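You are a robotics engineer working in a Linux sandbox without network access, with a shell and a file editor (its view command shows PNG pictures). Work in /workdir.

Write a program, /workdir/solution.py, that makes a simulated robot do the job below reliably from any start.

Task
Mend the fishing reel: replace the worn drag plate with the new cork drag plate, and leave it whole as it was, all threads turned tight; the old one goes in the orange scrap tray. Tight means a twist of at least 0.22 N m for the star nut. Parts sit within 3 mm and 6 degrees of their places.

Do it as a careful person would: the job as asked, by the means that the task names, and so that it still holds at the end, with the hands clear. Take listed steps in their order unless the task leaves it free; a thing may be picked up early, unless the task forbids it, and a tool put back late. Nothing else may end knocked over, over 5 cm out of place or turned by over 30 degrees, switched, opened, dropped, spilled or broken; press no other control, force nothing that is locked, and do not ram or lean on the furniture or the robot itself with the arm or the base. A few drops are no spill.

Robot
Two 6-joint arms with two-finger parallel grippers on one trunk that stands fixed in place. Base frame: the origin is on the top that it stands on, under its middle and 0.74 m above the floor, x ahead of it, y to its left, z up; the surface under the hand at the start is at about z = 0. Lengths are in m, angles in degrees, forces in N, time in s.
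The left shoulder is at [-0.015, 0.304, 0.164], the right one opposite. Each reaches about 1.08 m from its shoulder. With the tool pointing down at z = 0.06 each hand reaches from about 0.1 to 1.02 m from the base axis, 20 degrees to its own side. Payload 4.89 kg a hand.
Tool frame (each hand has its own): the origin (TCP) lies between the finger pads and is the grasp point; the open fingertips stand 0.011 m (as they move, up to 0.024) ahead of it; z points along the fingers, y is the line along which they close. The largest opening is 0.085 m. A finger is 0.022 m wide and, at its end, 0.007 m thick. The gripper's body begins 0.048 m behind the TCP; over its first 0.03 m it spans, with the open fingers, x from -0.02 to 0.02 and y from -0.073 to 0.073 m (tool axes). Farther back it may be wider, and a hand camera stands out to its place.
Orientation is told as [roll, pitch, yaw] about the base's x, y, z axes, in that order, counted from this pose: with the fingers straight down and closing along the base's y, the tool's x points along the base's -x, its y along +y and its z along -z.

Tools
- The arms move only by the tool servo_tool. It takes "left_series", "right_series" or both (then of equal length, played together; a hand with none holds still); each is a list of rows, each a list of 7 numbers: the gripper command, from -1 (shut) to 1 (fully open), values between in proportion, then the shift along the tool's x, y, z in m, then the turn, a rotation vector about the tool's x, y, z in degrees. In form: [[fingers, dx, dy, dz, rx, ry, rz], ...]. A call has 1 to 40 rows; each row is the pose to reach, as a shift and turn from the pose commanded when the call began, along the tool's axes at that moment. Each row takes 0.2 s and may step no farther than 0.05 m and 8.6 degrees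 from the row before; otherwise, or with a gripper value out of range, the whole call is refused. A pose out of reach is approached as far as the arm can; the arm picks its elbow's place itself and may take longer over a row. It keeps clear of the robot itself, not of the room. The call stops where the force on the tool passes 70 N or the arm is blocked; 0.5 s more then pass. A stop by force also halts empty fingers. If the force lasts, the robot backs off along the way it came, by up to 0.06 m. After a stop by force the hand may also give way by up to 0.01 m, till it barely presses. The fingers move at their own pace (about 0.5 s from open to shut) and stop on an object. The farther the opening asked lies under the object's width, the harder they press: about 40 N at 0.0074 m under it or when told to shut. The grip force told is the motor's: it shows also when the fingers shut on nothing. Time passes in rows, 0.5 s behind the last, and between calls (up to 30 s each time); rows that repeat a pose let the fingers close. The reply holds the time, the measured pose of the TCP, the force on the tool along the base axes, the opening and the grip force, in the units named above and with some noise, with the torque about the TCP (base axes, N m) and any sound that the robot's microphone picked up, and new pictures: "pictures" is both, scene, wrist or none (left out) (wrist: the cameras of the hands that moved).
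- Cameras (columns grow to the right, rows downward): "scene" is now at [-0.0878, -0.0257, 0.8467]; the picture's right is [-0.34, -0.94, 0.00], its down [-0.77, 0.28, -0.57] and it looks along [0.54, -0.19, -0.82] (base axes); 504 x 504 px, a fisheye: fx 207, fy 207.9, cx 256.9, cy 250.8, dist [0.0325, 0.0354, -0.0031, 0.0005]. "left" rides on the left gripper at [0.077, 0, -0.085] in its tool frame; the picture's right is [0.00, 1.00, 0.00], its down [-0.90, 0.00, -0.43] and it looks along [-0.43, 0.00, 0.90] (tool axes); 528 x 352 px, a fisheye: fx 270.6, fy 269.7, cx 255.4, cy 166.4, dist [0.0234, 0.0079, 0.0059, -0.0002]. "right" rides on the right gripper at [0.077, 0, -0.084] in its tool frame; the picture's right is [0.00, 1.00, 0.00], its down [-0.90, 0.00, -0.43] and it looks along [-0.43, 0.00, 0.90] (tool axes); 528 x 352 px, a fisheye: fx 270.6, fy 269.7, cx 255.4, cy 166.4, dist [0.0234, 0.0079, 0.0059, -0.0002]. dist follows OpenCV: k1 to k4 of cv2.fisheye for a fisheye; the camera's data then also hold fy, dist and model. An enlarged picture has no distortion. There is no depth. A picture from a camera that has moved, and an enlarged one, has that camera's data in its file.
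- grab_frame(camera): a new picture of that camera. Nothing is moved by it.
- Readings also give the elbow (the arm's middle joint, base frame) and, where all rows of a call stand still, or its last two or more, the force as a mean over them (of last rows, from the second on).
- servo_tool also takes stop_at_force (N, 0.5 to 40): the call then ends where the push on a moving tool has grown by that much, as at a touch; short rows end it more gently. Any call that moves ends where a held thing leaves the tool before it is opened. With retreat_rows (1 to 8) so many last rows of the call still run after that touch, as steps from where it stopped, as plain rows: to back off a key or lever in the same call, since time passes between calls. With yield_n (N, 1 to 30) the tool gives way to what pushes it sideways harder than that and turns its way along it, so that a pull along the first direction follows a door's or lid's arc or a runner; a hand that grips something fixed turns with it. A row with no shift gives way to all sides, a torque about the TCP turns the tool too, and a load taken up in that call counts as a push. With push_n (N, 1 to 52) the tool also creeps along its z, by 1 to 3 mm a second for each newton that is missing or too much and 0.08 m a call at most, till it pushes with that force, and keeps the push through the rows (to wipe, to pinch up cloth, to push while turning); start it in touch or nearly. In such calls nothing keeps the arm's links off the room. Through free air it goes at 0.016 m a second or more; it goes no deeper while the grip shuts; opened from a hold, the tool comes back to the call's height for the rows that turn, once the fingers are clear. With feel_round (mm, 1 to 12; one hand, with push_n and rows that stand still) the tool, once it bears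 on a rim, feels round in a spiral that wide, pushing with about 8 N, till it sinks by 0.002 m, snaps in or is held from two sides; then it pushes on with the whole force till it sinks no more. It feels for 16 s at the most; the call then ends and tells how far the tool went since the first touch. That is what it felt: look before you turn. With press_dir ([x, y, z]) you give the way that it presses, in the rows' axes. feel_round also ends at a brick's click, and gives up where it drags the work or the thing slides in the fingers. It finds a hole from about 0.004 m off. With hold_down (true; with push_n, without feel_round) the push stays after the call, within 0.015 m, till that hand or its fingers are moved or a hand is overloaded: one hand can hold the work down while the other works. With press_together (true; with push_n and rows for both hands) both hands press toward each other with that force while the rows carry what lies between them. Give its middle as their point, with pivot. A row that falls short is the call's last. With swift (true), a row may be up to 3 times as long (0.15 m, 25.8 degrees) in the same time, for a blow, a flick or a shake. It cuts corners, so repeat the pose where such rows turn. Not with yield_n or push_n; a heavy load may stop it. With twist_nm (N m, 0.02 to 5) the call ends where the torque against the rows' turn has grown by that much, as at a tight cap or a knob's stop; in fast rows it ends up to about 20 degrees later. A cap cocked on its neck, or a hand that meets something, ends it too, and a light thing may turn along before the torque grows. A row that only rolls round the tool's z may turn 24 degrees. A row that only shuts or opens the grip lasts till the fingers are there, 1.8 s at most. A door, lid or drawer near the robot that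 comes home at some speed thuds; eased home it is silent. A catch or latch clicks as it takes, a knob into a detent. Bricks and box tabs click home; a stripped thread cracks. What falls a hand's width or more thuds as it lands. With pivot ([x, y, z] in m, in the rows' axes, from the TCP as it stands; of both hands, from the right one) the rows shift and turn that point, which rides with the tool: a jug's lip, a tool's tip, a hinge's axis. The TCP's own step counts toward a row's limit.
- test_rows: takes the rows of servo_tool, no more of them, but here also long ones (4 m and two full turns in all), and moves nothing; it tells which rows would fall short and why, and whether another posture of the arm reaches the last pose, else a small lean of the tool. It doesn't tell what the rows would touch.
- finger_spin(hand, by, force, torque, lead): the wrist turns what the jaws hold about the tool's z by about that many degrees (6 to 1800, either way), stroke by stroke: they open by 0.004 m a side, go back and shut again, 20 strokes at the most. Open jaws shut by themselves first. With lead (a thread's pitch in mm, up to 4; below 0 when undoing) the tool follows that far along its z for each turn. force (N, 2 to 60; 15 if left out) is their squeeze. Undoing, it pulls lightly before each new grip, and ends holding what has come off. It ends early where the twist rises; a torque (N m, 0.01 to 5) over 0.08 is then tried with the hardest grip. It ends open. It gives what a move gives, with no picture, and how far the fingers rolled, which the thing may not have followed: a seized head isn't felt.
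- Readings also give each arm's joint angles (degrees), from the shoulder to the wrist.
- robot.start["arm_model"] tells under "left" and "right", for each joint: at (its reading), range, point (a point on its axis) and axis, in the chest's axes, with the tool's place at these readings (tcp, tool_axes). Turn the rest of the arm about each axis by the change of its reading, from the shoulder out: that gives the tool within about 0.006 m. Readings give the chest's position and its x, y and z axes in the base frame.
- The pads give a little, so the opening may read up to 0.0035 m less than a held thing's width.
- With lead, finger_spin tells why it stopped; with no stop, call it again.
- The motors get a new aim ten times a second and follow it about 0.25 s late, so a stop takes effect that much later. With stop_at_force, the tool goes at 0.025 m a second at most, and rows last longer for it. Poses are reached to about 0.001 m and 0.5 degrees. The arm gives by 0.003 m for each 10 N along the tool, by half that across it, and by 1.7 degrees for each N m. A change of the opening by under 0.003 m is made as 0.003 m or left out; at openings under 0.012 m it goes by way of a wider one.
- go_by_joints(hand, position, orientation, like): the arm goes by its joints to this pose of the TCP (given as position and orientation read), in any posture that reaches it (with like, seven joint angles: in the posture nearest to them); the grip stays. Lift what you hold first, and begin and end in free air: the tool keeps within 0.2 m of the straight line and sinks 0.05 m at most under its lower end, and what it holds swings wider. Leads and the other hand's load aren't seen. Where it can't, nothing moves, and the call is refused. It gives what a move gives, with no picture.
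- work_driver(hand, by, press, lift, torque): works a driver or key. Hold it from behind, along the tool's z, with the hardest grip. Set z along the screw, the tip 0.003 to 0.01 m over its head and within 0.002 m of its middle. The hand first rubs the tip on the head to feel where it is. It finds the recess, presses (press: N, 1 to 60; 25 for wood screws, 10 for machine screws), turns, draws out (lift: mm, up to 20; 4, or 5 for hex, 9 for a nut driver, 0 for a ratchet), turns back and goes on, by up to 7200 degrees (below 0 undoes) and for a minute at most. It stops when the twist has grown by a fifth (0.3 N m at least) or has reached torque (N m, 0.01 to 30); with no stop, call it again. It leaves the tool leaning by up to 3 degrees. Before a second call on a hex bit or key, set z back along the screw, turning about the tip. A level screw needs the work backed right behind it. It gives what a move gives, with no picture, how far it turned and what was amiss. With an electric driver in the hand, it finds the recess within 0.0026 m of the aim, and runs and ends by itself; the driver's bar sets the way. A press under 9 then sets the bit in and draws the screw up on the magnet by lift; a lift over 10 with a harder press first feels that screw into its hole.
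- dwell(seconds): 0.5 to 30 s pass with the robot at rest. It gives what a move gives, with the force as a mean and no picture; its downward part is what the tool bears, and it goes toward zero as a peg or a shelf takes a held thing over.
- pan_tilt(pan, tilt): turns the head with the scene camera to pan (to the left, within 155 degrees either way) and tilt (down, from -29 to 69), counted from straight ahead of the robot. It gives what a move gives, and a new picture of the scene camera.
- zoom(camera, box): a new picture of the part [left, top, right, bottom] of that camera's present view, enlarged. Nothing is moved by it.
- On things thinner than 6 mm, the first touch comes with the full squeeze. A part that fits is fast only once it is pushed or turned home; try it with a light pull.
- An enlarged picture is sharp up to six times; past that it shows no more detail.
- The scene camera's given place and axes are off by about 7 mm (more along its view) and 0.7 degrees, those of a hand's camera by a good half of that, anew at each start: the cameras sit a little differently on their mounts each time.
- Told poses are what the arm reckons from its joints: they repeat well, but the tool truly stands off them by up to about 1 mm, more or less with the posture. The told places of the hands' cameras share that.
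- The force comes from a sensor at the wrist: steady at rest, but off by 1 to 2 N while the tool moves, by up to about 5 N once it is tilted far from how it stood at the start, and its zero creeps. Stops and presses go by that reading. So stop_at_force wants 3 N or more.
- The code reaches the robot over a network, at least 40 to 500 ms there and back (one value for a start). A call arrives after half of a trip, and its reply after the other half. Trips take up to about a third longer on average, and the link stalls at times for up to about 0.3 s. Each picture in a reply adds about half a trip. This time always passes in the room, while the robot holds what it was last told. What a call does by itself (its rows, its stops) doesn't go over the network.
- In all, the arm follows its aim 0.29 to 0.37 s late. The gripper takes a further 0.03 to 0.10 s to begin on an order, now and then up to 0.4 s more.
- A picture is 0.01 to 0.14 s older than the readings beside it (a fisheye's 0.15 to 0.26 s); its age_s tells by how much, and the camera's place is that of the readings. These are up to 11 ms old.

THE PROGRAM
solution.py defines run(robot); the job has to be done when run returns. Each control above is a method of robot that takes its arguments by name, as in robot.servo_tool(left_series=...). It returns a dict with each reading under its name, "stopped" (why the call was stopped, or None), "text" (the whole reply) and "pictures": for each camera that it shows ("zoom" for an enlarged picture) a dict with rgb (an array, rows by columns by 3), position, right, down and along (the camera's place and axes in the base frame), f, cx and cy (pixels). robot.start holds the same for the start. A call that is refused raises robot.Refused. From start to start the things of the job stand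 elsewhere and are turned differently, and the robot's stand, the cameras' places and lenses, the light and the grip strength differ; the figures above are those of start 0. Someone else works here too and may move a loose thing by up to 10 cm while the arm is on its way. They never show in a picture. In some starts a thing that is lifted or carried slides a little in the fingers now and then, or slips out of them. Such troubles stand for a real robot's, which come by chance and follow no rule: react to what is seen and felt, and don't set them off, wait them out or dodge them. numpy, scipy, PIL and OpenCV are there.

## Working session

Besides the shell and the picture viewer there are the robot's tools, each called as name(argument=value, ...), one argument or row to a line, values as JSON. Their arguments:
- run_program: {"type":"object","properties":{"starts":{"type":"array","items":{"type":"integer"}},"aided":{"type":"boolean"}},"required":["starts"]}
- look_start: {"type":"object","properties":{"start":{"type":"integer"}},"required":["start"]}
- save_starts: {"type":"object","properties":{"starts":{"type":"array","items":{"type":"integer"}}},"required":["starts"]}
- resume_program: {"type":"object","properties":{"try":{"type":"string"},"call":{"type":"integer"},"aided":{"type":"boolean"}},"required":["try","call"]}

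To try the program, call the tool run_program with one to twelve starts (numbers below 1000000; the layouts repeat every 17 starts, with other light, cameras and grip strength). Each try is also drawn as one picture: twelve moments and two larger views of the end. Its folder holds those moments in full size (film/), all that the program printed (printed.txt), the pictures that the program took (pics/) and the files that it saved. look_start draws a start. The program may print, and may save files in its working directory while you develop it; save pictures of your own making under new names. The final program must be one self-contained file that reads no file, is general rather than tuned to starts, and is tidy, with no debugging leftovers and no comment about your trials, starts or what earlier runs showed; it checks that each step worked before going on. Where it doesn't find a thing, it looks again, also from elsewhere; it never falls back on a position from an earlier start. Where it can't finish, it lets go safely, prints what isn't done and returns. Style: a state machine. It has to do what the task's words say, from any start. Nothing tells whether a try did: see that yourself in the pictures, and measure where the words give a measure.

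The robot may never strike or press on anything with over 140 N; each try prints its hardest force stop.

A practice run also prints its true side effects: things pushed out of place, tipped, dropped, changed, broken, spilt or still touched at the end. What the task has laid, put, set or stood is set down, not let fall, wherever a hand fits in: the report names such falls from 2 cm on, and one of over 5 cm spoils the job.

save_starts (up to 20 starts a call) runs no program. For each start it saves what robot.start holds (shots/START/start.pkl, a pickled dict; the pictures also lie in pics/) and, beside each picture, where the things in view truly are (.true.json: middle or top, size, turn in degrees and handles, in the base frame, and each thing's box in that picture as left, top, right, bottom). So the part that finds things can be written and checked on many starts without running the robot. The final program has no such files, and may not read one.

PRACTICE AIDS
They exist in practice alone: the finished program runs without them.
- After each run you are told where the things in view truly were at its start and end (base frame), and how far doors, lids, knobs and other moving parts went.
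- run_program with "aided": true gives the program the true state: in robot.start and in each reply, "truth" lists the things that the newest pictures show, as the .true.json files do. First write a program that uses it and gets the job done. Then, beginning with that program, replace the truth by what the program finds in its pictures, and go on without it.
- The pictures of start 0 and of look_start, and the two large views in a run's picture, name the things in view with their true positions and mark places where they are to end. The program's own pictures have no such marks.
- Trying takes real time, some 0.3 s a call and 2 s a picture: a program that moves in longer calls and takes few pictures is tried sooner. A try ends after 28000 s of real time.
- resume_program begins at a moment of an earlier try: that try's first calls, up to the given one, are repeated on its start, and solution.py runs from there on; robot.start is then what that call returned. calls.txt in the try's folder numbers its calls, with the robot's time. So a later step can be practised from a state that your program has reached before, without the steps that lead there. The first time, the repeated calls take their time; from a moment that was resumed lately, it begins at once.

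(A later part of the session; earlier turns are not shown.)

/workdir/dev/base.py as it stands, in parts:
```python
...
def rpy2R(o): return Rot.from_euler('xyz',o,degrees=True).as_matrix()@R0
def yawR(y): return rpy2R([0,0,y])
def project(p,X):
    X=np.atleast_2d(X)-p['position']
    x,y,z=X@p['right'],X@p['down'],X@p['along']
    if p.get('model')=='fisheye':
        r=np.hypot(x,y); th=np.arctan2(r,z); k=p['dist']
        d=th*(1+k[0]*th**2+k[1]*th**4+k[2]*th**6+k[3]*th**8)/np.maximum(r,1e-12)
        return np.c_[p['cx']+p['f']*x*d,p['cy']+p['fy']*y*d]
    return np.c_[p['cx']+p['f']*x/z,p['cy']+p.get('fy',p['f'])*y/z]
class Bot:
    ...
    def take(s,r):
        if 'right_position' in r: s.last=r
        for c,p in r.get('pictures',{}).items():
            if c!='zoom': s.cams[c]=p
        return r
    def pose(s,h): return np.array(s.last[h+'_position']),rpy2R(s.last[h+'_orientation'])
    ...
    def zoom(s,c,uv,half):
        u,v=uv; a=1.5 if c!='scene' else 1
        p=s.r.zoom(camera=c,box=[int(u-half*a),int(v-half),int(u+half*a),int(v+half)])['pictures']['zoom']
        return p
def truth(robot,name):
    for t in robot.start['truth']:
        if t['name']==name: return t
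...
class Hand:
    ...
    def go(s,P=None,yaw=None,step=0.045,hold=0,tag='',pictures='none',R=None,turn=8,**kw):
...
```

run_program(
  starts=[0,5,6,9,13,15,17,34],
  aided=true,
)

```text
start 0: the program ran to its end; ended at 118 s after 77 calls; force stops 0; side effects: none; picture: runs/015_start0/film.png
truly, at the start (base frame, m): new cork drag plate middle [0.234, -0.204, 0.005], turned 114.0 degrees; reel spool middle [0.18, -0.102, 0.072], turned -45.0 degrees; brass collar middle [0.18, -0.102, 0.097], turned -45.0 degrees; star nut middle [0.18, -0.102, 0.109], turned -45.0 degrees; scrap top [0.364, -0.412, 0.004], turned -47.0 degrees; reel leaflet middle [0.37, 0.003, 0.133], turned -47.0 degrees; blue fishing line spool middle [0.742, -0.191, 0.011], turned -45.0 degrees; orange scrap tray middle [0.364, -0.412, 0.01], turned -47.0 degrees
truly, at the end (base frame, m): new cork drag plate middle [0.233, -0.204, 0.005], turned 113.0 degrees; reel spool middle [0.18, -0.102, 0.072], turned -45.0 degrees; brass collar middle [0.18, -0.102, 0.097], turned -45.0 degrees; star nut middle [0.18, -0.102, 0.109], turned -45.0 degrees; scrap top [0.364, -0.412, 0.004], turned -47.0 degrees; reel leaflet middle [0.37, 0.003, 0.133], turned -47.0 degrees; orange scrap tray middle [0.364, -0.412, 0.01], turned -47.0 degrees
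 0.0, -18.0], 113.0, 0) z 0.0231 0.0516 18.1  
  mv 38.1 ([0.0, 0.0, -18.0], 113.0, 0) z 0.0402 0.0516 18.3  
  mv 39.6 ([-0.0, 0.0, -18.0], 113.0, 0) z 0.1002 0.0516 18.2  
  mv 41.0 ([-0.0, 0.0, -19.0], 113.0, 0) z 0.1599 0.0516 18.4  
  mv 42.5 ([-0.0, 1.0, -19.0], 113.0, 0) z 0.1599 0.0516 18.5  
  mv 44.0 ([-0.0, 0.0, -18.0], 113.0, 0) z 0.1603 0.0516 18.4  
  mv 45.4 ([1.0, 0.0, -18.0], 113.0, 0) z 0.1004 0.0516 18.4  
  mv 46.9 ([-0.0, 0.0, -19.0], 113.0, 0) z 0.0399 0.0516 18.3  
after ([0.234, -0.204, 0.005], 113.0, 0, [0.052, 0.052, 0.009], [0.0, 0.009])
plate [ 0.234 -0.204  0.005] [ 0.234 -0.204  0.005]
grip 59.2 ([0.0, 0.0, -18.0], 113.0, 0) z 0.0234 0.0516 40.1  
  mv 60.2 ([0.0, 0.0, -19.0], 113.0, 0) z 0.0398 0.0516 39.6  
  mv 61.7 ([0.0, 0.0, -19.0], 113.0, 0) z 0.1008 0.0516 39.2  
  mv 63.2 ([1.0, 0.0, -19.0], 113.0, 0) z 0.1599 0.0516 39.9  
  mv 64.7 ([-0.0, 0.0, -19.0], 113.0, 0) z 0.1597 0.0516 39.5  
  mv 66.1 ([0.0, 0.0, -19.0], 113.0, 0) z 0.1599 0.0516 39.6  
  mv 67.6 ([-0.0, 0.0, -19.0], 113.0, 0) z 0.1003 0.0516 39.9  
  mv 69.1 ([-0.0, 1.0, -19.0], 113.0, 0) z 0.0404 0.0516 39.9  
after ([0.233, -0.204, 0.005], 113.0, 0, [0.052, 0.052, 0.009], [0.0, 0.009])
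plate [ 0.233 -0.204  0.005] [ 0.233 -0.204  0.005]
grip 80.8 ([0.0, -0.0, -18.0], 113.0, 0) z 0.0227 0.0516 18.8  
  mv 81.9 ([0.0, -0.0, -18.0], 113.0, 0) z 0.0402 0.0516 18.4  
  mv 83.4 ([-0.0, -1.0, -18.0], 113.0, 0) z 0.1001 0.0516 17.7  
  mv 84.8 ([1.0, -0.0, -18.0], 113.0, 0) z 0.1599 0.0516 18.0  
  mv 86.3 ([0.0, 0.0, -18.0], 113.0, 0) z 0.1594 0.0516 17.8  
  mv 87.8 ([0.0, -0.0, -18.0], 113.0, 0) z 0.1598 0.0516 18.0  
  mv 89.2 ([0.0, -0.0, -18.0], 113.0, 0) z 0.0999 0.0516 18.1  
  mv 90.7 ([-0.0, -1.0, -18.0], 113.0, 0) z 0.0403 0.0516 18.1  
after ([0.233, -0.204, 0.005], 113.0, 0, [0.052, 0.052, 0.009], [0.0, 0.009])
plate [ 0.233 -0.204  0.005] [ 0.233 -0.204  0.005]
grip 103.0 ([-0.0, 0.0, -18.0], 113.0, 0) z 0.0233 0.0516 39.3  
  mv 104.1 ([-0.0, -0.0, -18.0], 113.0, 0) z 0.0404 0.0516 39.3  
  mv 105.5 ([-0.0, -0.0, -18.0], 113.0, 0) z 0.1002 0.0516 39.4  
  mv 107.0 ([0.0, 0.0, -18.0], 113.0, 0) z 0.1602 0.0516 40.0  
  mv 108.5 ([0.0, 0.0, -19.0], 113.0, 0) z 0.1596 0.0516 40.1  
  mv 109.9 ([0.0, -0.0, -19.0], 113.0, 0) z 0.1601 0.0516 40.0  
  mv 111.4 ([1.0, 0.0, -19.0], 113.0, 0) z 0.1008 0.0516 39.1  
  mv 112.9 ([-0.0, 0.0, -18.0], 113.0, 0) z 0.0402 0.0516 39.3  
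after ([0.233, -0.204, 0.005], 113.0, 0, [0.052, 0.052, 0.009], [0.0, 0.009])

start 5: the program ran to its end; ended at 126 s after 77 calls; force stops 0; side effects: none; picture: runs/015_start5/film.png
truly, at the start (base frame, m): new cork drag plate middle [0.209, -0.178, 0.005], turned 154.0 degrees; reel spool middle [0.18, -0.102, 0.072], turned -45.0 degrees; brass collar middle [0.18, -0.102, 0.097], turned -45.0 degrees; star nut middle [0.18, -0.102, 0.109], turned -45.0 degrees; scrap top [0.332, -0.334, 0.004], turned -157.0 degrees; reel leaflet middle [0.362, 0.034, 0.133], turned -50.0 degrees; orange scrap tray middle [0.332, -0.334, 0.01], turned -157.0 degrees
truly, at the end (base frame, m): new cork drag plate middle [0.21, -0.178, 0.005], turned 153.0 degrees; reel spool middle [0.18, -0.102, 0.072], turned -45.0 degrees; brass collar middle [0.18, -0.102, 0.097], turned -45.0 degrees; star nut middle [0.18, -0.102, 0.109], turned -45.0 degrees; scrap top [0.332, -0.334, 0.004], turned -157.0 degrees; orange scrap tray middle [0.332, -0.334, 0.01], turned -157.0 degrees; reel leaflet middle [0.362, 0.034, 0.133], turned -50.0 degrees
05]
grip 39.2 ([0.0, -0.0, -18.0], 154.0, 0) z 0.023 0.0521 18.8  
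  mv 40.4 ([0.0, -0.0, -18.0], 154.0, 0) z 0.0404 0.0521 19.3  
  mv 41.9 ([1.0, 0.0, -19.0], 154.0, 0) z 0.1005 0.0521 18.2  
  mv 43.5 ([0.0, -1.0, -18.0], 154.0, 0) z 0.1603 0.0521 18.3  
  mv 45.1 ([1.0, -1.0, -18.0], 154.0, 0) z 0.1596 0.0521 17.8  
  mv 46.7 ([0.0, -1.0, -18.0], 154.0, 0) z 0.1601 0.0521 18.6  
  mv 48.2 ([0.0, -0.0, -18.0], 154.0, 0) z 0.1001 0.0521 18.4  
  mv 49.8 ([1.0, -1.0, -19.0], 154.0, 0) z 0.0405 0.0521 18.6  
after ([0.209, -0.178, 0.005], 154.0, 0, [0.052, 0.052, 0.009], [0.0, 0.009])
plate [ 0.209 -0.178  0.005] [ 0.209 -0.178  0.005]
grip 63.1 ([1.0, 0.0, -18.0], 154.0, 0) z 0.0228 0.0521 36.5  
  mv 64.3 ([1.0, 0.0, -18.0], 154.0, 0) z 0.0399 0.0521 37.0  
  mv 65.9 ([0.0, -0.0, -19.0], 154.0, 0) z 0.0997 0.0521 36.6  
  mv 67.5 ([0.0, 0.0, -18.0], 154.0, 0) z 0.1598 0.0521 36.4  
  mv 69.0 ([1.0, 0.0, -19.0], 154.0, 0) z 0.1605 0.0521 36.7  
  mv 70.6 ([1.0, -0.0, -18.0], 154.0, 0) z 0.1599 0.0521 37.6  
  mv 72.2 ([1.0, -0.0, -18.0], 154.0, 0) z 0.1002 0.0521 36.7  
  mv 73.8 ([1.0, -1.0, -18.0], 154.0, 0) z 0.04 0.0521 36.5  
after ([0.209, -0.178, 0.005], 154.0, 0, [0.052, 0.052, 0.009], [0.0, 0.009])
plate [ 0.209 -0.178  0.005] [ 0.209 -0.178  0.005]
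grip 86.4 ([1.0, -0.0, -18.0], 154.0, 0) z 0.0231 0.0521 18.4  
  mv 87.6 ([1.0, 0.0, -18.0], 154.0, 0) z 0.04 0.0521 17.7  
  mv 89.2 ([0.0, 0.0, -19.0], 154.0, 0) z 0.0998 0.0521 18.2  
  mv 90.8 ([0.0, 0.0, -18.0], 154.0, 0) z 0.16 0.0521 17.5  
  mv 92.4 ([1.0, -0.0, -18.0], 154.0, 0) z 0.1601 0.0521 18.2  
  mv 93.9 ([1.0, -0.0, -19.0], 154.0, 0) z 0.1599 0.0521 17.3  
  mv 95.6 ([0.0, -0.0, -18.0], 154.0, 0) z 0.1004 0.0521 17.2  
  mv 97.2 ([1.0, -0.0, -19.0], 154.0, 0) z 0.0409 0.0521 17.4  
after ([0.21, -0.178, 0.005], 154.0, 0, [0.052, 0.052, 0.009], [0.0, 0.009])
plate [ 0.21  -0.178  0.005] [ 0.21  -0.178  0.005]
grip 110.6 ([-0.0, 2.0, -18.0], 153.0, 0) z 0.0229 0.0521 36.8  
  mv 111.7 ([-0.0, 1.0, -18.0], 153.0, 0) z 0.0399 0.0521 36.8  
  mv 113.3 ([0.0, 0.0, -18.0], 153.0, 0) z 0.1 0.0521 36.7  
  mv 114.9 ([-0.0, 0.0, -18.0], 153.0, 0) z 0.1599 0.0521 37.3  
  mv 116.5 ([1.0, 1.0, -18.0], 153.0, 0) z 0.1596 0.0521 37.0  
  mv 118.1 ([-0.0, 1.0, -18.0], 153.0, 0) z 0.1601 0.0521 36.3  
  mv 119.6 ([0.0, 1.0, -18.0], 153.0, 0) z 0.1 0.0521 36.8  
  mv 121.2 ([-0.0, 1.0, -18.0], 153.0, 0) z 0.04 0.0521 36.8  
after ([0.21, -0.178, 0.005], 153.0, 0, [0.052, 0.052, 0.009], [0.0, 0.009])

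start 6: the program ran to its end; ended at 103 s after 77 calls; force stops 0; side effects: none; picture: runs/015_start6/film.png
truly, at the start (base frame, m): new cork drag plate middle [0.255, -0.245, 0.005], turned -8.0 degrees; reel spool middle [0.305, -0.1, 0.072], turned -90.0 degrees; brass collar middle [0.305, -0.1, 0.097], turned -90.0 degrees; star nut middle [0.305, -0.1, 0.109], turned -90.0 degrees; scrap top [0.425, -0.449, 0.004], turned -85.0 degrees; blue fishing line spool middle [0.64, -0.56, 0.011], turned -90.0 degrees; reel leaflet middle [0.616, -0.103, 0.133], turned -103.0 degrees; orange scrap tray middle [0.425, -0.449, 0.01], turned -85.0 degrees
truly, at the end (base frame, m): new cork drag plate middle [0.255, -0.246, 0.005], turned -8.0 degrees; reel spool middle [0.305, -0.1, 0.072], turned -90.0 degrees; brass collar middle [0.305, -0.1, 0.097], turned -90.0 degrees; star nut middle [0.305, -0.1, 0.109], turned -90.0 degrees; scrap top [0.425, -0.449, 0.004], turned -85.0 degrees; orange scrap tray middle [0.425, -0.449, 0.01], turned -85.0 degrees; reel leaflet middle [0.616, -0.103, 0.133], turned -103.0 degrees
55 -0.245  0.005]
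grip 32.0 ([-1.0, -0.0, -18.0], -8.0, 0) z 0.0227 0.0507 17.7  
  mv 32.9 ([-0.0, -1.0, -18.0], -8.0, 0) z 0.0401 0.0507 17.4  
  mv 34.2 ([0.0, -1.0, -18.0], -8.0, 0) z 0.0997 0.0507 17.5  
  mv 35.5 ([0.0, -1.0, -18.0], -8.0, 0) z 0.1603 0.0507 17.7  
  mv 36.8 ([-1.0, 0.0, -19.0], -8.0, 0) z 0.1598 0.0507 17.6  
  mv 38.1 ([-1.0, 0.0, -18.0], -8.0, 0) z 0.1602 0.0507 17.6  
  mv 39.5 ([-0.0, -0.0, -19.0], -8.0, 0) z 0.1005 0.0507 17.7  
  mv 40.8 ([0.0, 0.0, -18.0], -8.0, 0) z 0.0402 0.0507 18.2  
after ([0.255, -0.245, 0.005], -8.0, 0, [0.052, 0.052, 0.009], [0.0, 0.009])
plate [ 0.255 -0.245  0.005] [ 0.255 -0.245  0.005]
grip 51.6 ([0.0, -0.0, -18.0], -8.0, 0) z 0.023 0.0507 42.9  
  mv 52.5 ([-0.0, -0.0, -18.0], -8.0, 0) z 0.0404 0.0507 43.2  
  mv 53.9 ([-0.0, -0.0, -18.0], -8.0, 0) z 0.0998 0.0507 43.8  
  mv 55.2 ([0.0, -0.0, -18.0], -8.0, 0) z 0.1599 0.0507 43.8  
  mv 56.5 ([0.0, 0.0, -18.0], -8.0, 0) z 0.1602 0.0507 44.0  
  mv 57.8 ([0.0, -0.0, -19.0], -8.0, 0) z 0.1597 0.0507 43.7  
  mv 59.1 ([-1.0, -0.0, -18.0], -8.0, 0) z 0.1002 0.0507 44.0  
  mv 60.4 ([0.0, -0.0, -18.0], -8.0, 0) z 0.0401 0.0507 43.4  
after ([0.255, -0.245, 0.005], -8.0, 0, [0.052, 0.052, 0.009], [0.0, 0.009])
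plate [ 0.255 -0.245  0.005] [ 0.255 -0.245  0.005]
grip 70.9 ([0.0, 0.0, -18.0], -8.0, 0) z 0.0226 0.0507 17.4  
  mv 71.8 ([0.0, 0.0, -18.0], -8.0, 0) z 0.0401 0.0507 17.7  
  mv 73.1 ([-0.0, 0.0, -18.0], -8.0, 0) z 0.1001 0.0507 18.0  
  mv 74.4 ([1.0, -0.0, -18.0], -8.0, 0) z 0.1603 0.0507 17.9  
  mv 75.7 ([-0.0, 1.0, -18.0], -8.0, 0) z 0.1596 0.0507 17.8  
  mv 77.0 ([-0.0, 0.0, -18.0], -8.0, 0) z 0.16 0.0507 17.6  
  mv 78.3 ([0.0, 1.0, -18.0], -8.0, 0) z 0.1001 0.0507 17.6  
  mv 79.6 ([1.0, 0.0, -18.0], -8.0, 0) z 0.0401 0.0507 17.9  
after ([0.255, -0.245, 0.005], -8.0, 0, [0.052, 0.052, 0.009], [0.0, 0.009])
plate [ 0.255 -0.245  0.005] [ 0.255 -0.245  0.005]
grip 90.5 ([-0.0, -0.0, -18.0], -8.0, 0) z 0.0232 0.0507 43.9  
  mv 91.4 ([-1.0, -0.0, -19.0], -8.0, 0) z 0.04 0.0507 44.0  
  mv 92.7 ([-1.0, -1.0, -18.0], -8.0, 0) z 0.1003 0.0507 43.6  
  mv 94.0 ([-0.0, -1.0, -19.0], -8.0, 0) z 0.1601 0.0507 43.7  
  mv 95.3 ([0.0, -1.0, -19.0], -8.0, 0) z 0.1597 0.0507 44.2  
  mv 96.6 ([-1.0, -1.0, -19.0], -8.0, 0) z 0.1603 0.0507 43.5  
  mv 97.9 ([-0.0, -0.0, -19.0], -8.0, 0) z 0.0999 0.0507 43.8  
  mv 99.2 ([-1.0, -1.0, -19.0], -8.0, 0) z 0.0398 0.0507 44.3  
after ([0.255, -0.246, 0.005], -8.0, 0, [0.052, 0.052, 0.009], [0.0, 0.009])

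start 9: the program ran to its end; ended at 105 s after 77 calls; force stops 0; side effects: none; picture: runs/015_start9/film.png
truly, at the start (base frame, m): new cork drag plate middle [0.239, -0.23, 0.005], turned -173.0 degrees; reel spool middle [0.305, -0.15, 0.072], turned -90.0 degrees; brass collar middle [0.305, -0.15, 0.097], turned -90.0 degrees; star nut middle [0.305, -0.15, 0.109], turned -90.0 degrees; scrap top [0.369, -0.412, 0.004], turned -152.0 degrees; orange scrap tray middle [0.369, -0.412, 0.01], turned -152.0 degrees; reel leaflet middle [0.639, -0.18, 0.133], turned -89.0 degrees; blue fishing line spool middle [0.64, -0.61, 0.011], turned -90.0 degrees
truly, at the end (base frame, m): new cork drag plate middle [0.24, -0.231, 0.005], turned -173.0 degrees; reel spool middle [0.305, -0.15, 0.072], turned -90.0 degrees; brass collar middle [0.305, -0.15, 0.097], turned -90.0 degrees; star nut middle [0.305, -0.15, 0.109], turned -90.0 degrees; scrap top [0.369, -0.412, 0.004], turned -152.0 degrees; orange scrap tray middle [0.369, -0.412, 0.01], turned -152.0 degrees; reel leaflet middle [0.639, -0.18, 0.133], turned -89.0 degrees
0, 0) z 0.0227 0.0521 20.2  
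  mv 32.5 ([0.0, -0.0, -18.0], -173.0, 0) z 0.04 0.0521 20.7  
  mv 33.8 ([0.0, -0.0, -18.0], -173.0, 0) z 0.0999 0.0521 20.6  
  mv 35.1 ([-1.0, -0.0, -18.0], -173.0, 0) z 0.16 0.0521 20.5  
  mv 36.5 ([-0.0, -0.0, -18.0], -173.0, 0) z 0.16 0.0521 20.4  
  mv 37.8 ([0.0, 0.0, -18.0], -173.0, 0) z 0.1599 0.0521 21.1  
  mv 39.2 ([-0.0, -1.0, -18.0], -173.0, 0) z 0.1 0.0521 20.2  
  mv 40.5 ([-1.0, -0.0, -18.0], -173.0, 0) z 0.04 0.0521 20.4  
after ([0.239, -0.23, 0.005], -173.0, 0, [0.052, 0.052, 0.009], [0.0, 0.009])
plate [ 0.239 -0.23   0.005] [ 0.239 -0.23   0.005]
grip 51.8 ([-0.0, -0.0, -17.0], -173.0, 0) z 0.0223 0.0521 34.7  
  mv 52.7 ([0.0, -1.0, -19.0], -173.0, 0) z 0.0405 0.0521 34.3  
  mv 54.1 ([-1.0, -1.0, -18.0], -173.0, 0) z 0.0999 0.0521 34.8  
  mv 55.4 ([-0.0, -1.0, -18.0], -173.0, 0) z 0.1598 0.0521 35.0  
  mv 56.7 ([0.0, -1.0, -18.0], -173.0, 0) z 0.1598 0.0521 35.0  
  mv 58.1 ([-0.0, -0.0, -18.0], -173.0, 0) z 0.1601 0.0521 35.1  
  mv 59.4 ([-0.0, -0.0, -18.0], -173.0, 0) z 0.1002 0.0521 35.1  
  mv 60.7 ([0.0, -1.0, -18.0], -173.0, 0) z 0.0403 0.0521 34.7  
after ([0.239, -0.23, 0.005], -173.0, 0, [0.052, 0.052, 0.009], [0.0, 0.009])
plate [ 0.239 -0.23   0.005] [ 0.239 -0.23   0.005]
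grip 71.8 ([0.0, 0.0, -18.0], -173.0, 0) z 0.0229 0.0521 20.4  
  mv 72.8 ([-0.0, -0.0, -18.0], -173.0, 0) z 0.0395 0.0521 20.2  
  mv 74.1 ([0.0, -0.0, -18.0], -173.0, 0) z 0.0999 0.0521 19.5  
  mv 75.4 ([0.0, -0.0, -18.0], -173.0, 0) z 0.1602 0.0521 20.5  
  mv 76.8 ([1.0, -0.0, -18.0], -173.0, 0) z 0.1602 0.0521 20.3  
  mv 78.1 ([-0.0, 0.0, -18.0], -173.0, 0) z 0.1598 0.0521 19.8  
  mv 79.4 ([-0.0, 0.0, -19.0], -173.0, 0) z 0.1007 0.0521 20.1  
  mv 80.8 ([-0.0, 0.0, -19.0], -173.0, 0) z 0.0405 0.0521 19.6  
after ([0.239, -0.231, 0.005], -173.0, 0, [0.052, 0.052, 0.009], [0.0, 0.009])
plate [ 0.239 -0.231  0.005] [ 0.239 -0.231  0.005]
grip 91.8 ([0.0, 1.0, -18.0], -173.0, 0) z 0.0228 0.0521 34.7  
  mv 92.8 ([0.0, 1.0, -18.0], -173.0, 0) z 0.0398 0.0521 34.4  
  mv 94.1 ([0.0, 1.0, -18.0], -173.0, 0) z 0.1 0.0521 34.6  
  mv 95.4 ([1.0, 1.0, -18.0], -173.0, 0) z 0.1598 0.0521 34.4  
  mv 96.8 ([1.0, 1.0, -19.0], -173.0, 0) z 0.1595 0.0521 34.9  
  mv 98.1 ([1.0, 1.0, -18.0], -173.0, 0) z 0.1598 0.0521 35.0  
  mv 99.4 ([1.0, 1.0, -18.0], -173.0, 0) z 0.1002 0.0521 34.9  
  mv 100.8 ([0.0, 0.0, -19.0], -173.0, 0) z 0.0406 0.0521 34.9  
after ([0.24, -0.231, 0.005], -173.0, 0, [0.052, 0.052, 0.009], [0.0, 0.009])

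start 13: the program ran to its end; ended at 98 s after 77 calls; force stops 0; side effects: none; picture: runs/015_start13/film.png
truly, at the start (base frame, m): new cork drag plate middle [0.282, -0.245, 0.005], turned -86.0 degrees; reel spool middle [0.305, -0.15, 0.072], turned -90.0 degrees; brass collar middle [0.305, -0.15, 0.097], turned -90.0 degrees; star nut middle [0.305, -0.15, 0.109], turned -90.0 degrees; scrap top [0.118, -0.213, 0.004], turned -27.0 degrees; reel leaflet middle [0.647, -0.122, 0.133], turned -85.0 degrees; orange scrap tray middle [0.118, -0.213, 0.01], turned -27.0 degrees
truly, at the end (base frame, m): new cork drag plate middle [0.282, -0.246, 0.005], turned -87.0 degrees; reel spool middle [0.305, -0.15, 0.072], turned -90.0 degrees; brass collar middle [0.305, -0.15, 0.097], turned -90.0 degrees; star nut middle [0.305, -0.15, 0.109], turned -90.0 degrees; scrap top [0.118, -0.213, 0.004], turned -27.0 degrees; orange scrap tray middle [0.118, -0.213, 0.01], turned -27.0 degrees; reel leaflet middle [0.647, -0.122, 0.133], turned -85.0 degrees
.0, -1.0, -18.0], -86.0, 0) z 0.0227 0.0516 20.0  
  mv 31.4 ([-0.0, -1.0, -19.0], -86.0, 0) z 0.0406 0.0516 20.2  
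  mv 32.7 ([-0.0, -1.0, -18.0], -86.0, 0) z 0.1 0.0516 19.9  
  mv 33.9 ([-0.0, -0.0, -18.0], -86.0, 0) z 0.1604 0.0516 20.4  
  mv 35.1 ([0.0, -0.0, -19.0], -86.0, 0) z 0.1598 0.0516 20.2  
  mv 36.4 ([0.0, -0.0, -18.0], -86.0, 0) z 0.1601 0.0516 20.3  
  mv 37.6 ([-0.0, -1.0, -18.0], -86.0, 0) z 0.1001 0.0516 20.6  
  mv 38.8 ([0.0, -1.0, -18.0], -86.0, 0) z 0.04 0.0516 19.8  
after ([0.282, -0.246, 0.005], -86.0, 0, [0.052, 0.052, 0.009], [0.0, 0.009])
plate [ 0.282 -0.246  0.005] [ 0.282 -0.246  0.005]
grip 49.3 ([0.0, -1.0, -18.0], -87.0, 0) z 0.0232 0.0516 42.1  
  mv 50.1 ([-0.0, 0.0, -18.0], -87.0, 0) z 0.0404 0.0516 41.7  
  mv 51.3 ([0.0, 0.0, -19.0], -87.0, 0) z 0.1003 0.0516 40.7  
  mv 52.6 ([0.0, -0.0, -19.0], -87.0, 0) z 0.1601 0.0516 41.4  
  mv 53.8 ([0.0, -1.0, -19.0], -87.0, 0) z 0.1603 0.0516 41.8  
  mv 55.0 ([0.0, 0.0, -19.0], -87.0, 0) z 0.1598 0.0516 41.9  
  mv 56.3 ([-0.0, -0.0, -19.0], -87.0, 0) z 0.1002 0.0516 41.2  
  mv 57.5 ([0.0, -0.0, -19.0], -87.0, 0) z 0.0405 0.0516 41.7  
after ([0.282, -0.246, 0.005], -87.0, 0, [0.052, 0.052, 0.009], [0.0, 0.009])
plate [ 0.282 -0.246  0.005] [ 0.282 -0.246  0.005]
grip 67.3 ([-1.0, -0.0, -17.0], -87.0, 0) z 0.0221 0.0516 20.0  
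  mv 68.2 ([-0.0, -0.0, -18.0], -87.0, 0) z 0.0405 0.0516 20.5  
  mv 69.4 ([-0.0, -1.0, -18.0], -87.0, 0) z 0.1 0.0516 20.0  
  mv 70.6 ([0.0, -0.0, -18.0], -87.0, 0) z 0.1601 0.0516 20.3  
  mv 71.9 ([-0.0, -1.0, -18.0], -87.0, 0) z 0.1596 0.0516 20.1  
  mv 73.1 ([-0.0, -0.0, -17.0], -87.0, 0) z 0.1593 0.0516 20.5  
  mv 74.3 ([0.0, -0.0, -18.0], -87.0, 0) z 0.0997 0.0516 19.9  
  mv 75.5 ([-0.0, -1.0, -18.0], -87.0, 0) z 0.0399 0.0516 19.7  
after ([0.282, -0.246, 0.005], -87.0, 0, [0.052, 0.052, 0.009], [0.0, 0.009])
plate [ 0.282 -0.246  0.005] [ 0.282 -0.246  0.005]
grip 86.2 ([0.0, -0.0, -18.0], -87.0, 0) z 0.0229 0.0516 41.4  
  mv 87.0 ([0.0, -0.0, -19.0], -87.0, 0) z 0.0405 0.0516 42.3  
  mv 88.2 ([0.0, -1.0, -18.0], -87.0, 0) z 0.0999 0.0516 41.7  
  mv 89.5 ([-0.0, -0.0, -18.0], -87.0, 0) z 0.1602 0.0516 41.6  
  mv 90.7 ([0.0, 0.0, -18.0], -87.0, 0) z 0.16 0.0516 41.6  
  mv 91.9 ([0.0, -0.0, -19.0], -87.0, 0) z 0.1597 0.0516 41.3  
  mv 93.1 ([0.0, 0.0, -18.0], -87.0, 0) z 0.1001 0.0516 41.5  
  mv 94.4 ([0.0, 0.0, -19.0], -87.0, 0) z 0.0398 0.0516 41.5  
after ([0.282, -0.246, 0.005], -87.0, 0, [0.052, 0.052, 0.009], [0.0, 0.009])

start 15: the program ran to its end; ended at 104 s after 64 calls; force stops 0; side effects: none; picture: runs/015_start15/film.png
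truly, at the start (base frame, m): new cork drag plate middle [0.374, -0.213, 0.005], turned -74.0 degrees; reel spool middle [0.18, -0.102, 0.072], turned -45.0 degrees; brass collar middle [0.18, -0.102, 0.097], turned -45.0 degrees; star nut middle [0.18, -0.102, 0.109], turned -45.0 degrees; scrap top [0.218, -0.322, 0.004], turned 0.0 degrees; reel leaflet middle [0.421, -0.029, 0.133], turned -47.0 degrees; orange scrap tray middle [0.218, -0.322, 0.01], turned 0.0 degrees
truly, at the end (base frame, m): new cork drag plate middle [0.33, -0.147, 0.005], turned -72.0 degrees; reel spool middle [0.18, -0.102, 0.072], turned -45.0 degrees; brass collar middle [0.18, -0.102, 0.097], turned -45.0 degrees; star nut middle [0.18, -0.102, 0.109], turned -45.0 degrees; scrap top [0.218, -0.322, 0.004], turned 0.0 degrees; reel leaflet middle [0.421, -0.029, 0.133], turned -47.0 degrees; orange scrap tray middle [0.218, -0.322, 0.01], turned 0.0 degrees
05]
grip 19.6 ([0.0, -0.0, -18.0], -80.0, 0) z 0.0226 0.0522 18.2  
  mv 20.8 ([0.0, 0.0, -18.0], -80.0, 0) z 0.0395 0.0522 18.0  
  mv 22.4 ([-0.0, 0.0, -18.0], -80.0, 0) z 0.0997 0.0522 18.5  
  mv 24.1 ([0.0, 0.0, -19.0], -80.0, 0) z 0.1595 0.0522 18.7  
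  mv 25.6 ([0.0, 0.0, -18.0], -80.0, 0) z 0.16 0.0522 18.3  
  mv 27.2 ([-0.0, 0.0, -18.0], -80.0, 0) z 0.1593 0.0522 18.4  
  mv 28.8 ([0.0, -0.0, -18.0], -80.0, 0) z 0.1 0.0522 18.7  
  mv 30.4 ([-0.0, 0.0, -18.0], -80.0, 0) z 0.0401 0.0522 18.3  
after ([0.33, -0.14, 0.005], -80.0, 0, [0.052, 0.052, 0.009], [0.0, 0.009])
plate [ 0.33  -0.14   0.005] [ 0.33  -0.14   0.005]
grip 44.1 ([-0.0, 0.0, -18.0], -80.0, 0) z 0.023 0.0522 34.4  
  mv 45.3 ([-1.0, 0.0, -18.0], -80.0, 0) z 0.04 0.0522 34.1  
  mv 46.8 ([-0.0, 0.0, -19.0], -80.0, 0) z 0.0995 0.0522 34.1  
  mv 48.5 ([-1.0, 0.0, -19.0], -80.0, 0) z 0.1596 0.0522 33.6  
  mv 50.2 ([-1.0, 0.0, -19.0], -80.0, 0) z 0.1598 0.0522 33.6  
  mv 51.8 ([-0.0, 0.0, -19.0], -80.0, 0) z 0.1597 0.0522 33.8  
  mv 53.4 ([-1.0, -0.0, -18.0], -80.0, 0) z 0.1002 0.0522 33.8  
  mv 55.0 ([-1.0, 0.0, -19.0], -74.0, 0) z 0.0405 0.0514 33.0  
after ([0.33, -0.14, 0.005], -74.0, 0, [0.052, 0.052, 0.009], [0.0, 0.009])
plate [ 0.33  -0.14   0.005] [ 0.33  -0.14   0.005]
grip 67.7 ([-1.0, 0.0, -18.0], -74.0, 0) z 0.0226 0.0514 18.5  
  mv 68.9 ([-0.0, 0.0, -19.0], -74.0, 0) z 0.0405 0.0514 18.6  
  mv 70.5 ([-1.0, 0.0, -18.0], -74.0, 0) z 0.1001 0.0514 18.5  
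  mv 72.1 ([-1.0, 0.0, -19.0], -74.0, 0) z 0.1605 0.0514 18.4  
  mv 73.7 ([-1.0, -0.0, -18.0], -74.0, 0) z 0.1597 0.0514 18.5  
  mv 75.3 ([-1.0, 0.0, -22.0], -71.0, 0) z 0.1599 0.05 15.0  
  mv 76.5 ([0.0, -7.0, -131.0], -72.0, 0) z 0.1356 0.0493 0.1 stopped in row 2 (right hand): the held thing left the tool; 
after ([0.33, -0.147, 0.005], -72.0, 0, [0.052, 0.052, 0.009], [0.0, 0.009])
plate [ 0.33  -0.147  0.005] [ 0.33  -0.147  0.005]
grip 87.7 ([-1.0, 0.0, -18.0], -72.0, 0) z 0.0227 0.0511 33.6  
  mv 88.9 ([-1.0, 0.0, -18.0], -72.0, 0) z 0.0395 0.0511 33.8  
  mv 90.5 ([-1.0, 1.0, -18.0], -72.0, 0) z 0.0997 0.0511 33.4  
  mv 92.1 ([-1.0, 1.0, -18.0], -72.0, 0) z 0.1594 0.0511 33.5  
  mv 93.7 ([-1.0, 1.0, -19.0], -72.0, 0) z 0.1596 0.0511 33.4  
  mv 95.2 ([-0.0, 0.0, -19.0], -72.0, 0) z 0.1597 0.0511 33.2  
  mv 96.8 ([-0.0, 0.0, -18.0], -72.0, 0) z 0.1004 0.0511 33.4  
  mv 98.4 ([-0.0, -0.0, -18.0], -72.0, 0) z 0.0399 0.0511 33.4  
after ([0.33, -0.147, 0.005], -72.0, 0, [0.052, 0.052, 0.009], [0.0, 0.009])

start 17: the program ran to its end; ended at 98 s after 66 calls; force stops 0; side effects: none; picture: runs/015_start17/film.png
truly, at the start (base frame, m): new cork drag plate middle [0.234, -0.204, 0.005], turned 114.0 degrees; reel spool middle [0.18, -0.102, 0.072], turned -45.0 degrees; brass collar middle [0.18, -0.102, 0.097], turned -45.0 degrees; star nut middle [0.18, -0.102, 0.109], turned -45.0 degrees; scrap top [0.364, -0.412, 0.004], turned -47.0 degrees; reel leaflet middle [0.37, 0.003, 0.133], turned -47.0 degrees; orange scrap tray middle [0.364, -0.412, 0.01], turned -47.0 degrees
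truly, at the end (base frame, m): new cork drag plate middle [0.334, -0.189, 0.005], turned 115.0 degrees; reel spool middle [0.18, -0.102, 0.072], turned -45.0 degrees; brass collar middle [0.18, -0.102, 0.097], turned -45.0 degrees; star nut middle [0.18, -0.102, 0.109], turned -45.0 degrees; scrap top [0.364, -0.412, 0.004], turned -47.0 degrees; reel leaflet middle [0.37, 0.003, 0.133], turned -47.0 degrees; orange scrap tray middle [0.364, -0.412, 0.01], turned -47.0 degrees; blue fishing line spool middle [0.742, -0.191, 0.011], turned -45.0 degrees
 0.005]
grip 22.0 ([0.0, 1.0, -18.0], 113.0, 0) z 0.0226 0.0515 17.6  
  mv 22.9 ([0.0, 1.0, -18.0], 113.0, 0) z 0.0398 0.0515 17.9  
  mv 24.4 ([0.0, 1.0, -18.0], 113.0, 0) z 0.0999 0.0515 17.6  
  mv 25.8 ([1.0, 0.0, -18.0], 113.0, 0) z 0.1598 0.0515 17.6  
  mv 27.2 ([1.0, 0.0, -18.0], 113.0, 0) z 0.1593 0.0515 18.2  
  mv 28.6 ([-0.0, 1.0, -18.0], 113.0, 0) z 0.1599 0.0515 17.7  
  mv 29.9 ([-0.0, 1.0, -18.0], 113.0, 0) z 0.1002 0.0515 18.1  
  mv 31.3 ([1.0, 1.0, -18.0], 113.0, 0) z 0.0402 0.0515 17.9  
after ([0.333, -0.19, 0.005], 113.0, 0, [0.052, 0.052, 0.009], [0.0, 0.009])
plate [ 0.333 -0.19   0.005] [ 0.333 -0.19   0.005]
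grip 43.1 ([1.0, 0.0, -18.0], 113.0, 0) z 0.0234 0.0515 26.4  
  mv 44.1 ([1.0, 0.0, -19.0], 113.0, 0) z 0.0402 0.0515 26.5  
  mv 45.4 ([1.0, 1.0, -18.0], 113.0, 0) z 0.1003 0.0515 26.4  
  mv 46.8 ([1.0, 1.0, -19.0], 113.0, 0) z 0.1605 0.0515 27.1  
  mv 48.2 ([1.0, 1.0, -19.0], 113.0, 0) z 0.1599 0.0515 26.9  
  mv 49.6 ([1.0, 0.0, -18.0], 113.0, 0) z 0.1601 0.0515 26.0  
  mv 50.9 ([1.0, -0.0, -19.0], 113.0, 0) z 0.1006 0.0515 26.9  
  mv 52.3 ([0.0, 0.0, -18.0], 113.0, 0) z 0.0404 0.0515 26.8  
after ([0.334, -0.19, 0.005], 113.0, 0, [0.052, 0.052, 0.009], [0.0, 0.009])
plate [ 0.334 -0.19   0.005] [ 0.334 -0.19   0.005]
grip 63.4 ([1.0, 1.0, -18.0], 114.0, 0) z 0.0229 0.0513 17.4  
  mv 64.4 ([1.0, 1.0, -19.0], 114.0, 0) z 0.0396 0.0513 17.4  
  mv 65.8 ([1.0, 1.0, -19.0], 114.0, 0) z 0.1005 0.0513 17.9  
  mv 67.1 ([1.0, 1.0, -18.0], 114.0, 0) z 0.1604 0.0513 17.4  
  mv 68.5 ([1.0, 0.0, -18.0], 114.0, 0) z 0.1602 0.0513 17.6  
  mv 69.9 ([1.0, 1.0, -18.0], 114.0, 0) z 0.1601 0.0513 17.1  
  mv 71.3 ([0.0, 1.0, -18.0], 114.0, 0) z 0.1003 0.0513 17.5  
  mv 72.7 ([1.0, 0.0, -18.0], 114.0, 0) z 0.0403 0.0513 17.6  
after ([0.334, -0.19, 0.005], 114.0, 0, [0.052, 0.052, 0.009], [0.0, 0.009])
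plate [ 0.334 -0.19   0.005] [ 0.334 -0.19   0.005]
grip 84.2 ([-0.0, 1.0, -17.0], 115.0, 0) z 0.0225 0.0513 26.8  
  mv 85.2 ([-1.0, 1.0, -18.0], 115.0, 0) z 0.0402 0.0513 26.9  
  mv 86.6 ([-1.0, 1.0, -18.0], 115.0, 0) z 0.0996 0.0513 27.3  
  mv 87.9 ([-1.0, 1.0, -18.0], 115.0, 0) z 0.1602 0.0513 26.5  
  mv 89.3 ([-1.0, 1.0, -18.0], 115.0, 0) z 0.1596 0.0513 26.7  
  mv 90.7 ([-0.0, 0.0, -18.0], 115.0, 0) z 0.1596 0.0513 26.8  
  mv 92.1 ([-1.0, 1.0, -18.0], 115.0, 0) z 0.1001 0.0513 26.9  
  mv 93.5 ([-0.0, 1.0, -18.0], 115.0, 0) z 0.0399 0.0513 27.2  
after ([0.334, -0.189, 0.005], 115.0, 0, [0.052, 0.052, 0.009], [0.0, 0.009])

start 34: the program ran to its end; ended at 98 s after 65 calls; force stops 0; side effects: none; picture: runs/015_start34/film.png
truly, at the start (base frame, m): new cork drag plate middle [0.234, -0.204, 0.005], turned 114.0 degrees; reel spool middle [0.18, -0.102, 0.072], turned -45.0 degrees; star nut middle [0.18, -0.102, 0.109], turned -45.0 degrees; scrap top [0.364, -0.412, 0.004], turned -47.0 degrees; reel leaflet middle [0.37, 0.003, 0.133], turned -47.0 degrees; orange scrap tray middle [0.364, -0.412, 0.01], turned -47.0 degrees
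truly, at the end (base frame, m): new cork drag plate middle [0.235, -0.202, 0.005], turned 108.0 degrees; reel spool middle [0.18, -0.102, 0.072], turned -45.0 degrees; brass collar middle [0.18, -0.102, 0.097], turned -45.0 degrees; star nut middle [0.18, -0.102, 0.109], turned -45.0 degrees; scrap top [0.364, -0.412, 0.004], turned -47.0 degrees; reel leaflet middle [0.37, 0.003, 0.133], turned -47.0 degrees; orange scrap tray middle [0.364, -0.412, 0.01], turned -47.0 degrees
0.0516 42.3  
  mv 17.6 ([0.0, 0.0, -18.0], 113.0, 0) z 0.1003 0.0516 42.2  
  mv 19.0 ([-0.0, 0.0, -18.0], 113.0, 0) z 0.16 0.0516 42.7  
  mv 20.5 ([-0.0, 0.0, -19.0], 113.0, 0) z 0.1598 0.0516 42.7  
  mv 22.0 ([0.0, 0.0, -18.0], 113.0, 0) z 0.16 0.0516 42.9  
  mv 23.4 ([0.0, 0.0, -18.0], 113.0, 0) z 0.1001 0.0516 42.6  
  mv 24.9 ([-0.0, 0.0, -18.0], 113.0, 0) z 0.0401 0.0516 43.1  
after ([0.233, -0.204, 0.005], 113.0, 0, [0.052, 0.052, 0.009], [0.0, 0.009])
plate [ 0.233 -0.204  0.005] [ 0.233 -0.204  0.005]
grip 36.4 ([-0.0, 0.0, -18.0], 113.0, 0) z 0.0229 0.0516 16.6  
  mv 37.5 ([0.0, 0.0, -18.0], 113.0, 0) z 0.0398 0.0516 16.2  
  mv 38.9 ([0.0, 0.0, -19.0], 113.0, 0) z 0.0998 0.0516 16.3  
  mv 40.4 ([0.0, 0.0, -19.0], 113.0, 0) z 0.1596 0.0516 16.4  
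  mv 41.8 ([-0.0, 0.0, -18.0], 113.0, 0) z 0.1598 0.0516 16.8  
  mv 43.3 ([0.0, 0.0, -18.0], 113.0, 0) z 0.1603 0.0516 16.5  
  mv 44.7 ([-0.0, -0.0, -19.0], 113.0, 0) z 0.1005 0.0516 16.4  
  mv 46.1 ([1.0, -0.0, -18.0], 113.0, 0) z 0.0401 0.0516 16.8  
after ([0.233, -0.204, 0.005], 113.0, 0, [0.052, 0.052, 0.009], [0.0, 0.009])
plate [ 0.233 -0.204  0.005] [ 0.233 -0.204  0.005]
grip 58.2 ([-0.0, 0.0, -18.0], 113.0, 0) z 0.0232 0.0516 42.4  
  mv 59.2 ([-0.0, 1.0, -19.0], 113.0, 0) z 0.0405 0.0516 42.5  
  mv 60.6 ([0.0, 1.0, -19.0], 113.0, 0) z 0.1002 0.0516 42.8  
  mv 62.1 ([0.0, 1.0, -19.0], 113.0, 0) z 0.161 0.0516 43.4  
  mv 63.5 ([0.0, 1.0, -19.0], 113.0, 0) z 0.16 0.0516 42.9  
  mv 64.9 ([0.0, 0.0, -19.0], 113.0, 0) z 0.1601 0.0516 42.9  
  mv 66.4 ([0.0, 1.0, -19.0], 113.0, 0) z 0.1002 0.0516 43.0  
  mv 67.8 ([0.0, 0.0, -19.0], 113.0, 0) z 0.0403 0.0516 42.5  
after ([0.233, -0.204, 0.005], 113.0, 0, [0.052, 0.052, 0.009], [0.0, 0.009])
plate [ 0.233 -0.204  0.005] [ 0.233 -0.204  0.005]
grip 79.3 ([0.0, 0.0, -18.0], 113.0, 0) z 0.0229 0.0516 16.9  
  mv 80.3 ([0.0, -0.0, -19.0], 113.0, 0) z 0.0399 0.0516 16.4  
  mv 82.1 ([3.0, 2.0, -95.0], 112.0, 0) z 0.1003 0.0491 0.0 stopped in row 3 (right hand): the held thing left the tool; 
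after ([0.236, -0.202, 0.005], 112.0, 0, [0.052, 0.052, 0.009], [0.0, 0.009])
plate [ 0.236 -0.202  0.005] [ 0.236 -0.202  0.005]
grip 92.2 ([-0.0, 1.0, -18.0], 111.0, 0) z 0.0226 0.0516 42.5  
  mv 93.2 ([-1.0, 1.0, -18.0], 111.0, 0) z 0.0397 0.0516 42.2  
  mv 94.7 ([-1.0, 0.0, -96.0], 108.0, 0) z 0.1005 0.026 3.2 stopped in row 3 (right hand): the held thing left the tool; 
after ([0.235, -0.202, 0.005], 108.0, 0, [0.052, 0.052, 0.009], [0.0, 0.009])
```

```bash
cd /workdir
cat > dev/e13.py <<'EOF'
def run(robot):
    b=Bot(robot); H=Hand(b,'right'); L=Hand(b,'left'); D={}
    c=np.array(truth(robot,'star nut')['centre'])
    def keep(n,p): D[n]=(p,b.pose('right'),b.last['right_joint angles'])
    L.go([0.37,0.09,0.55],yaw=0)
    r=b.take(robot.pan_tilt(pan=-20,tilt=58)); p=r['pictures']['scene']; keep('scene',p)
    keep('scene_zoom',robot.zoom(camera='scene',box=[150,135,365,350])['pictures']['zoom'])
    T={t['name']:t for t in r['truth']}
    H.go([0.36,-0.36,0.33],R=rpy2R([0,25,0]),hold=1,pictures='wrist'); keep('w0',b.cams['right']); T.update({t['name']:t for t in b.last['truth']})
    H.go([0.27,-0.2,0.33],R=rpy2R([0,20,45]),hold=1,pictures='wrist'); keep('w1',b.cams['right']); T.update({t['name']:t for t in b.last['truth']})
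    a=np.degrees(np.arctan2(c[1]+0.42,c[0]-0.06))-22
    H.go([c[0],c[1],0.25],R=yawR(a))
    for k,(dy,z,lean,off) in enumerate([(0,0.2,0,0),(100,0.15,0,0),(0,0.15,0,0),(-100,0.15,0,0),(-60,0.15,20,0)]):
        if lean: H.go([c[0],c[1],z],R=rpy2R([0,lean,a+dy]),hold=1)
        else: H.go([c[0],c[1],z],yaw=a+dy,hold=1)
        P,R=b.pose('right'); cam=dict(b.cams['right']); 
        cam.update(position=P+R@[0.077,0,-0.084],right=R@[0,1,0],down=R@[-0.9,0,-0.43],along=R@[-0.43,0,0.9])
        u,v=project(cam,[c[0],c[1],0.088])[0]; hw=0.058/np.linalg.norm(cam['position']-[c[0],c[1],0.088])*270
        keep('c%d'%k,robot.zoom(camera='right',box=[int(u-hw),int(v-hw),int(u+hw),int(v+hw)])['pictures']['zoom'])
    D['truth']=T
    pickle.dump(D,open('data.pkl','wb'))
EOF
cat dev/base.py dev/e13.py > solution.py
```

```text
(no output)
```

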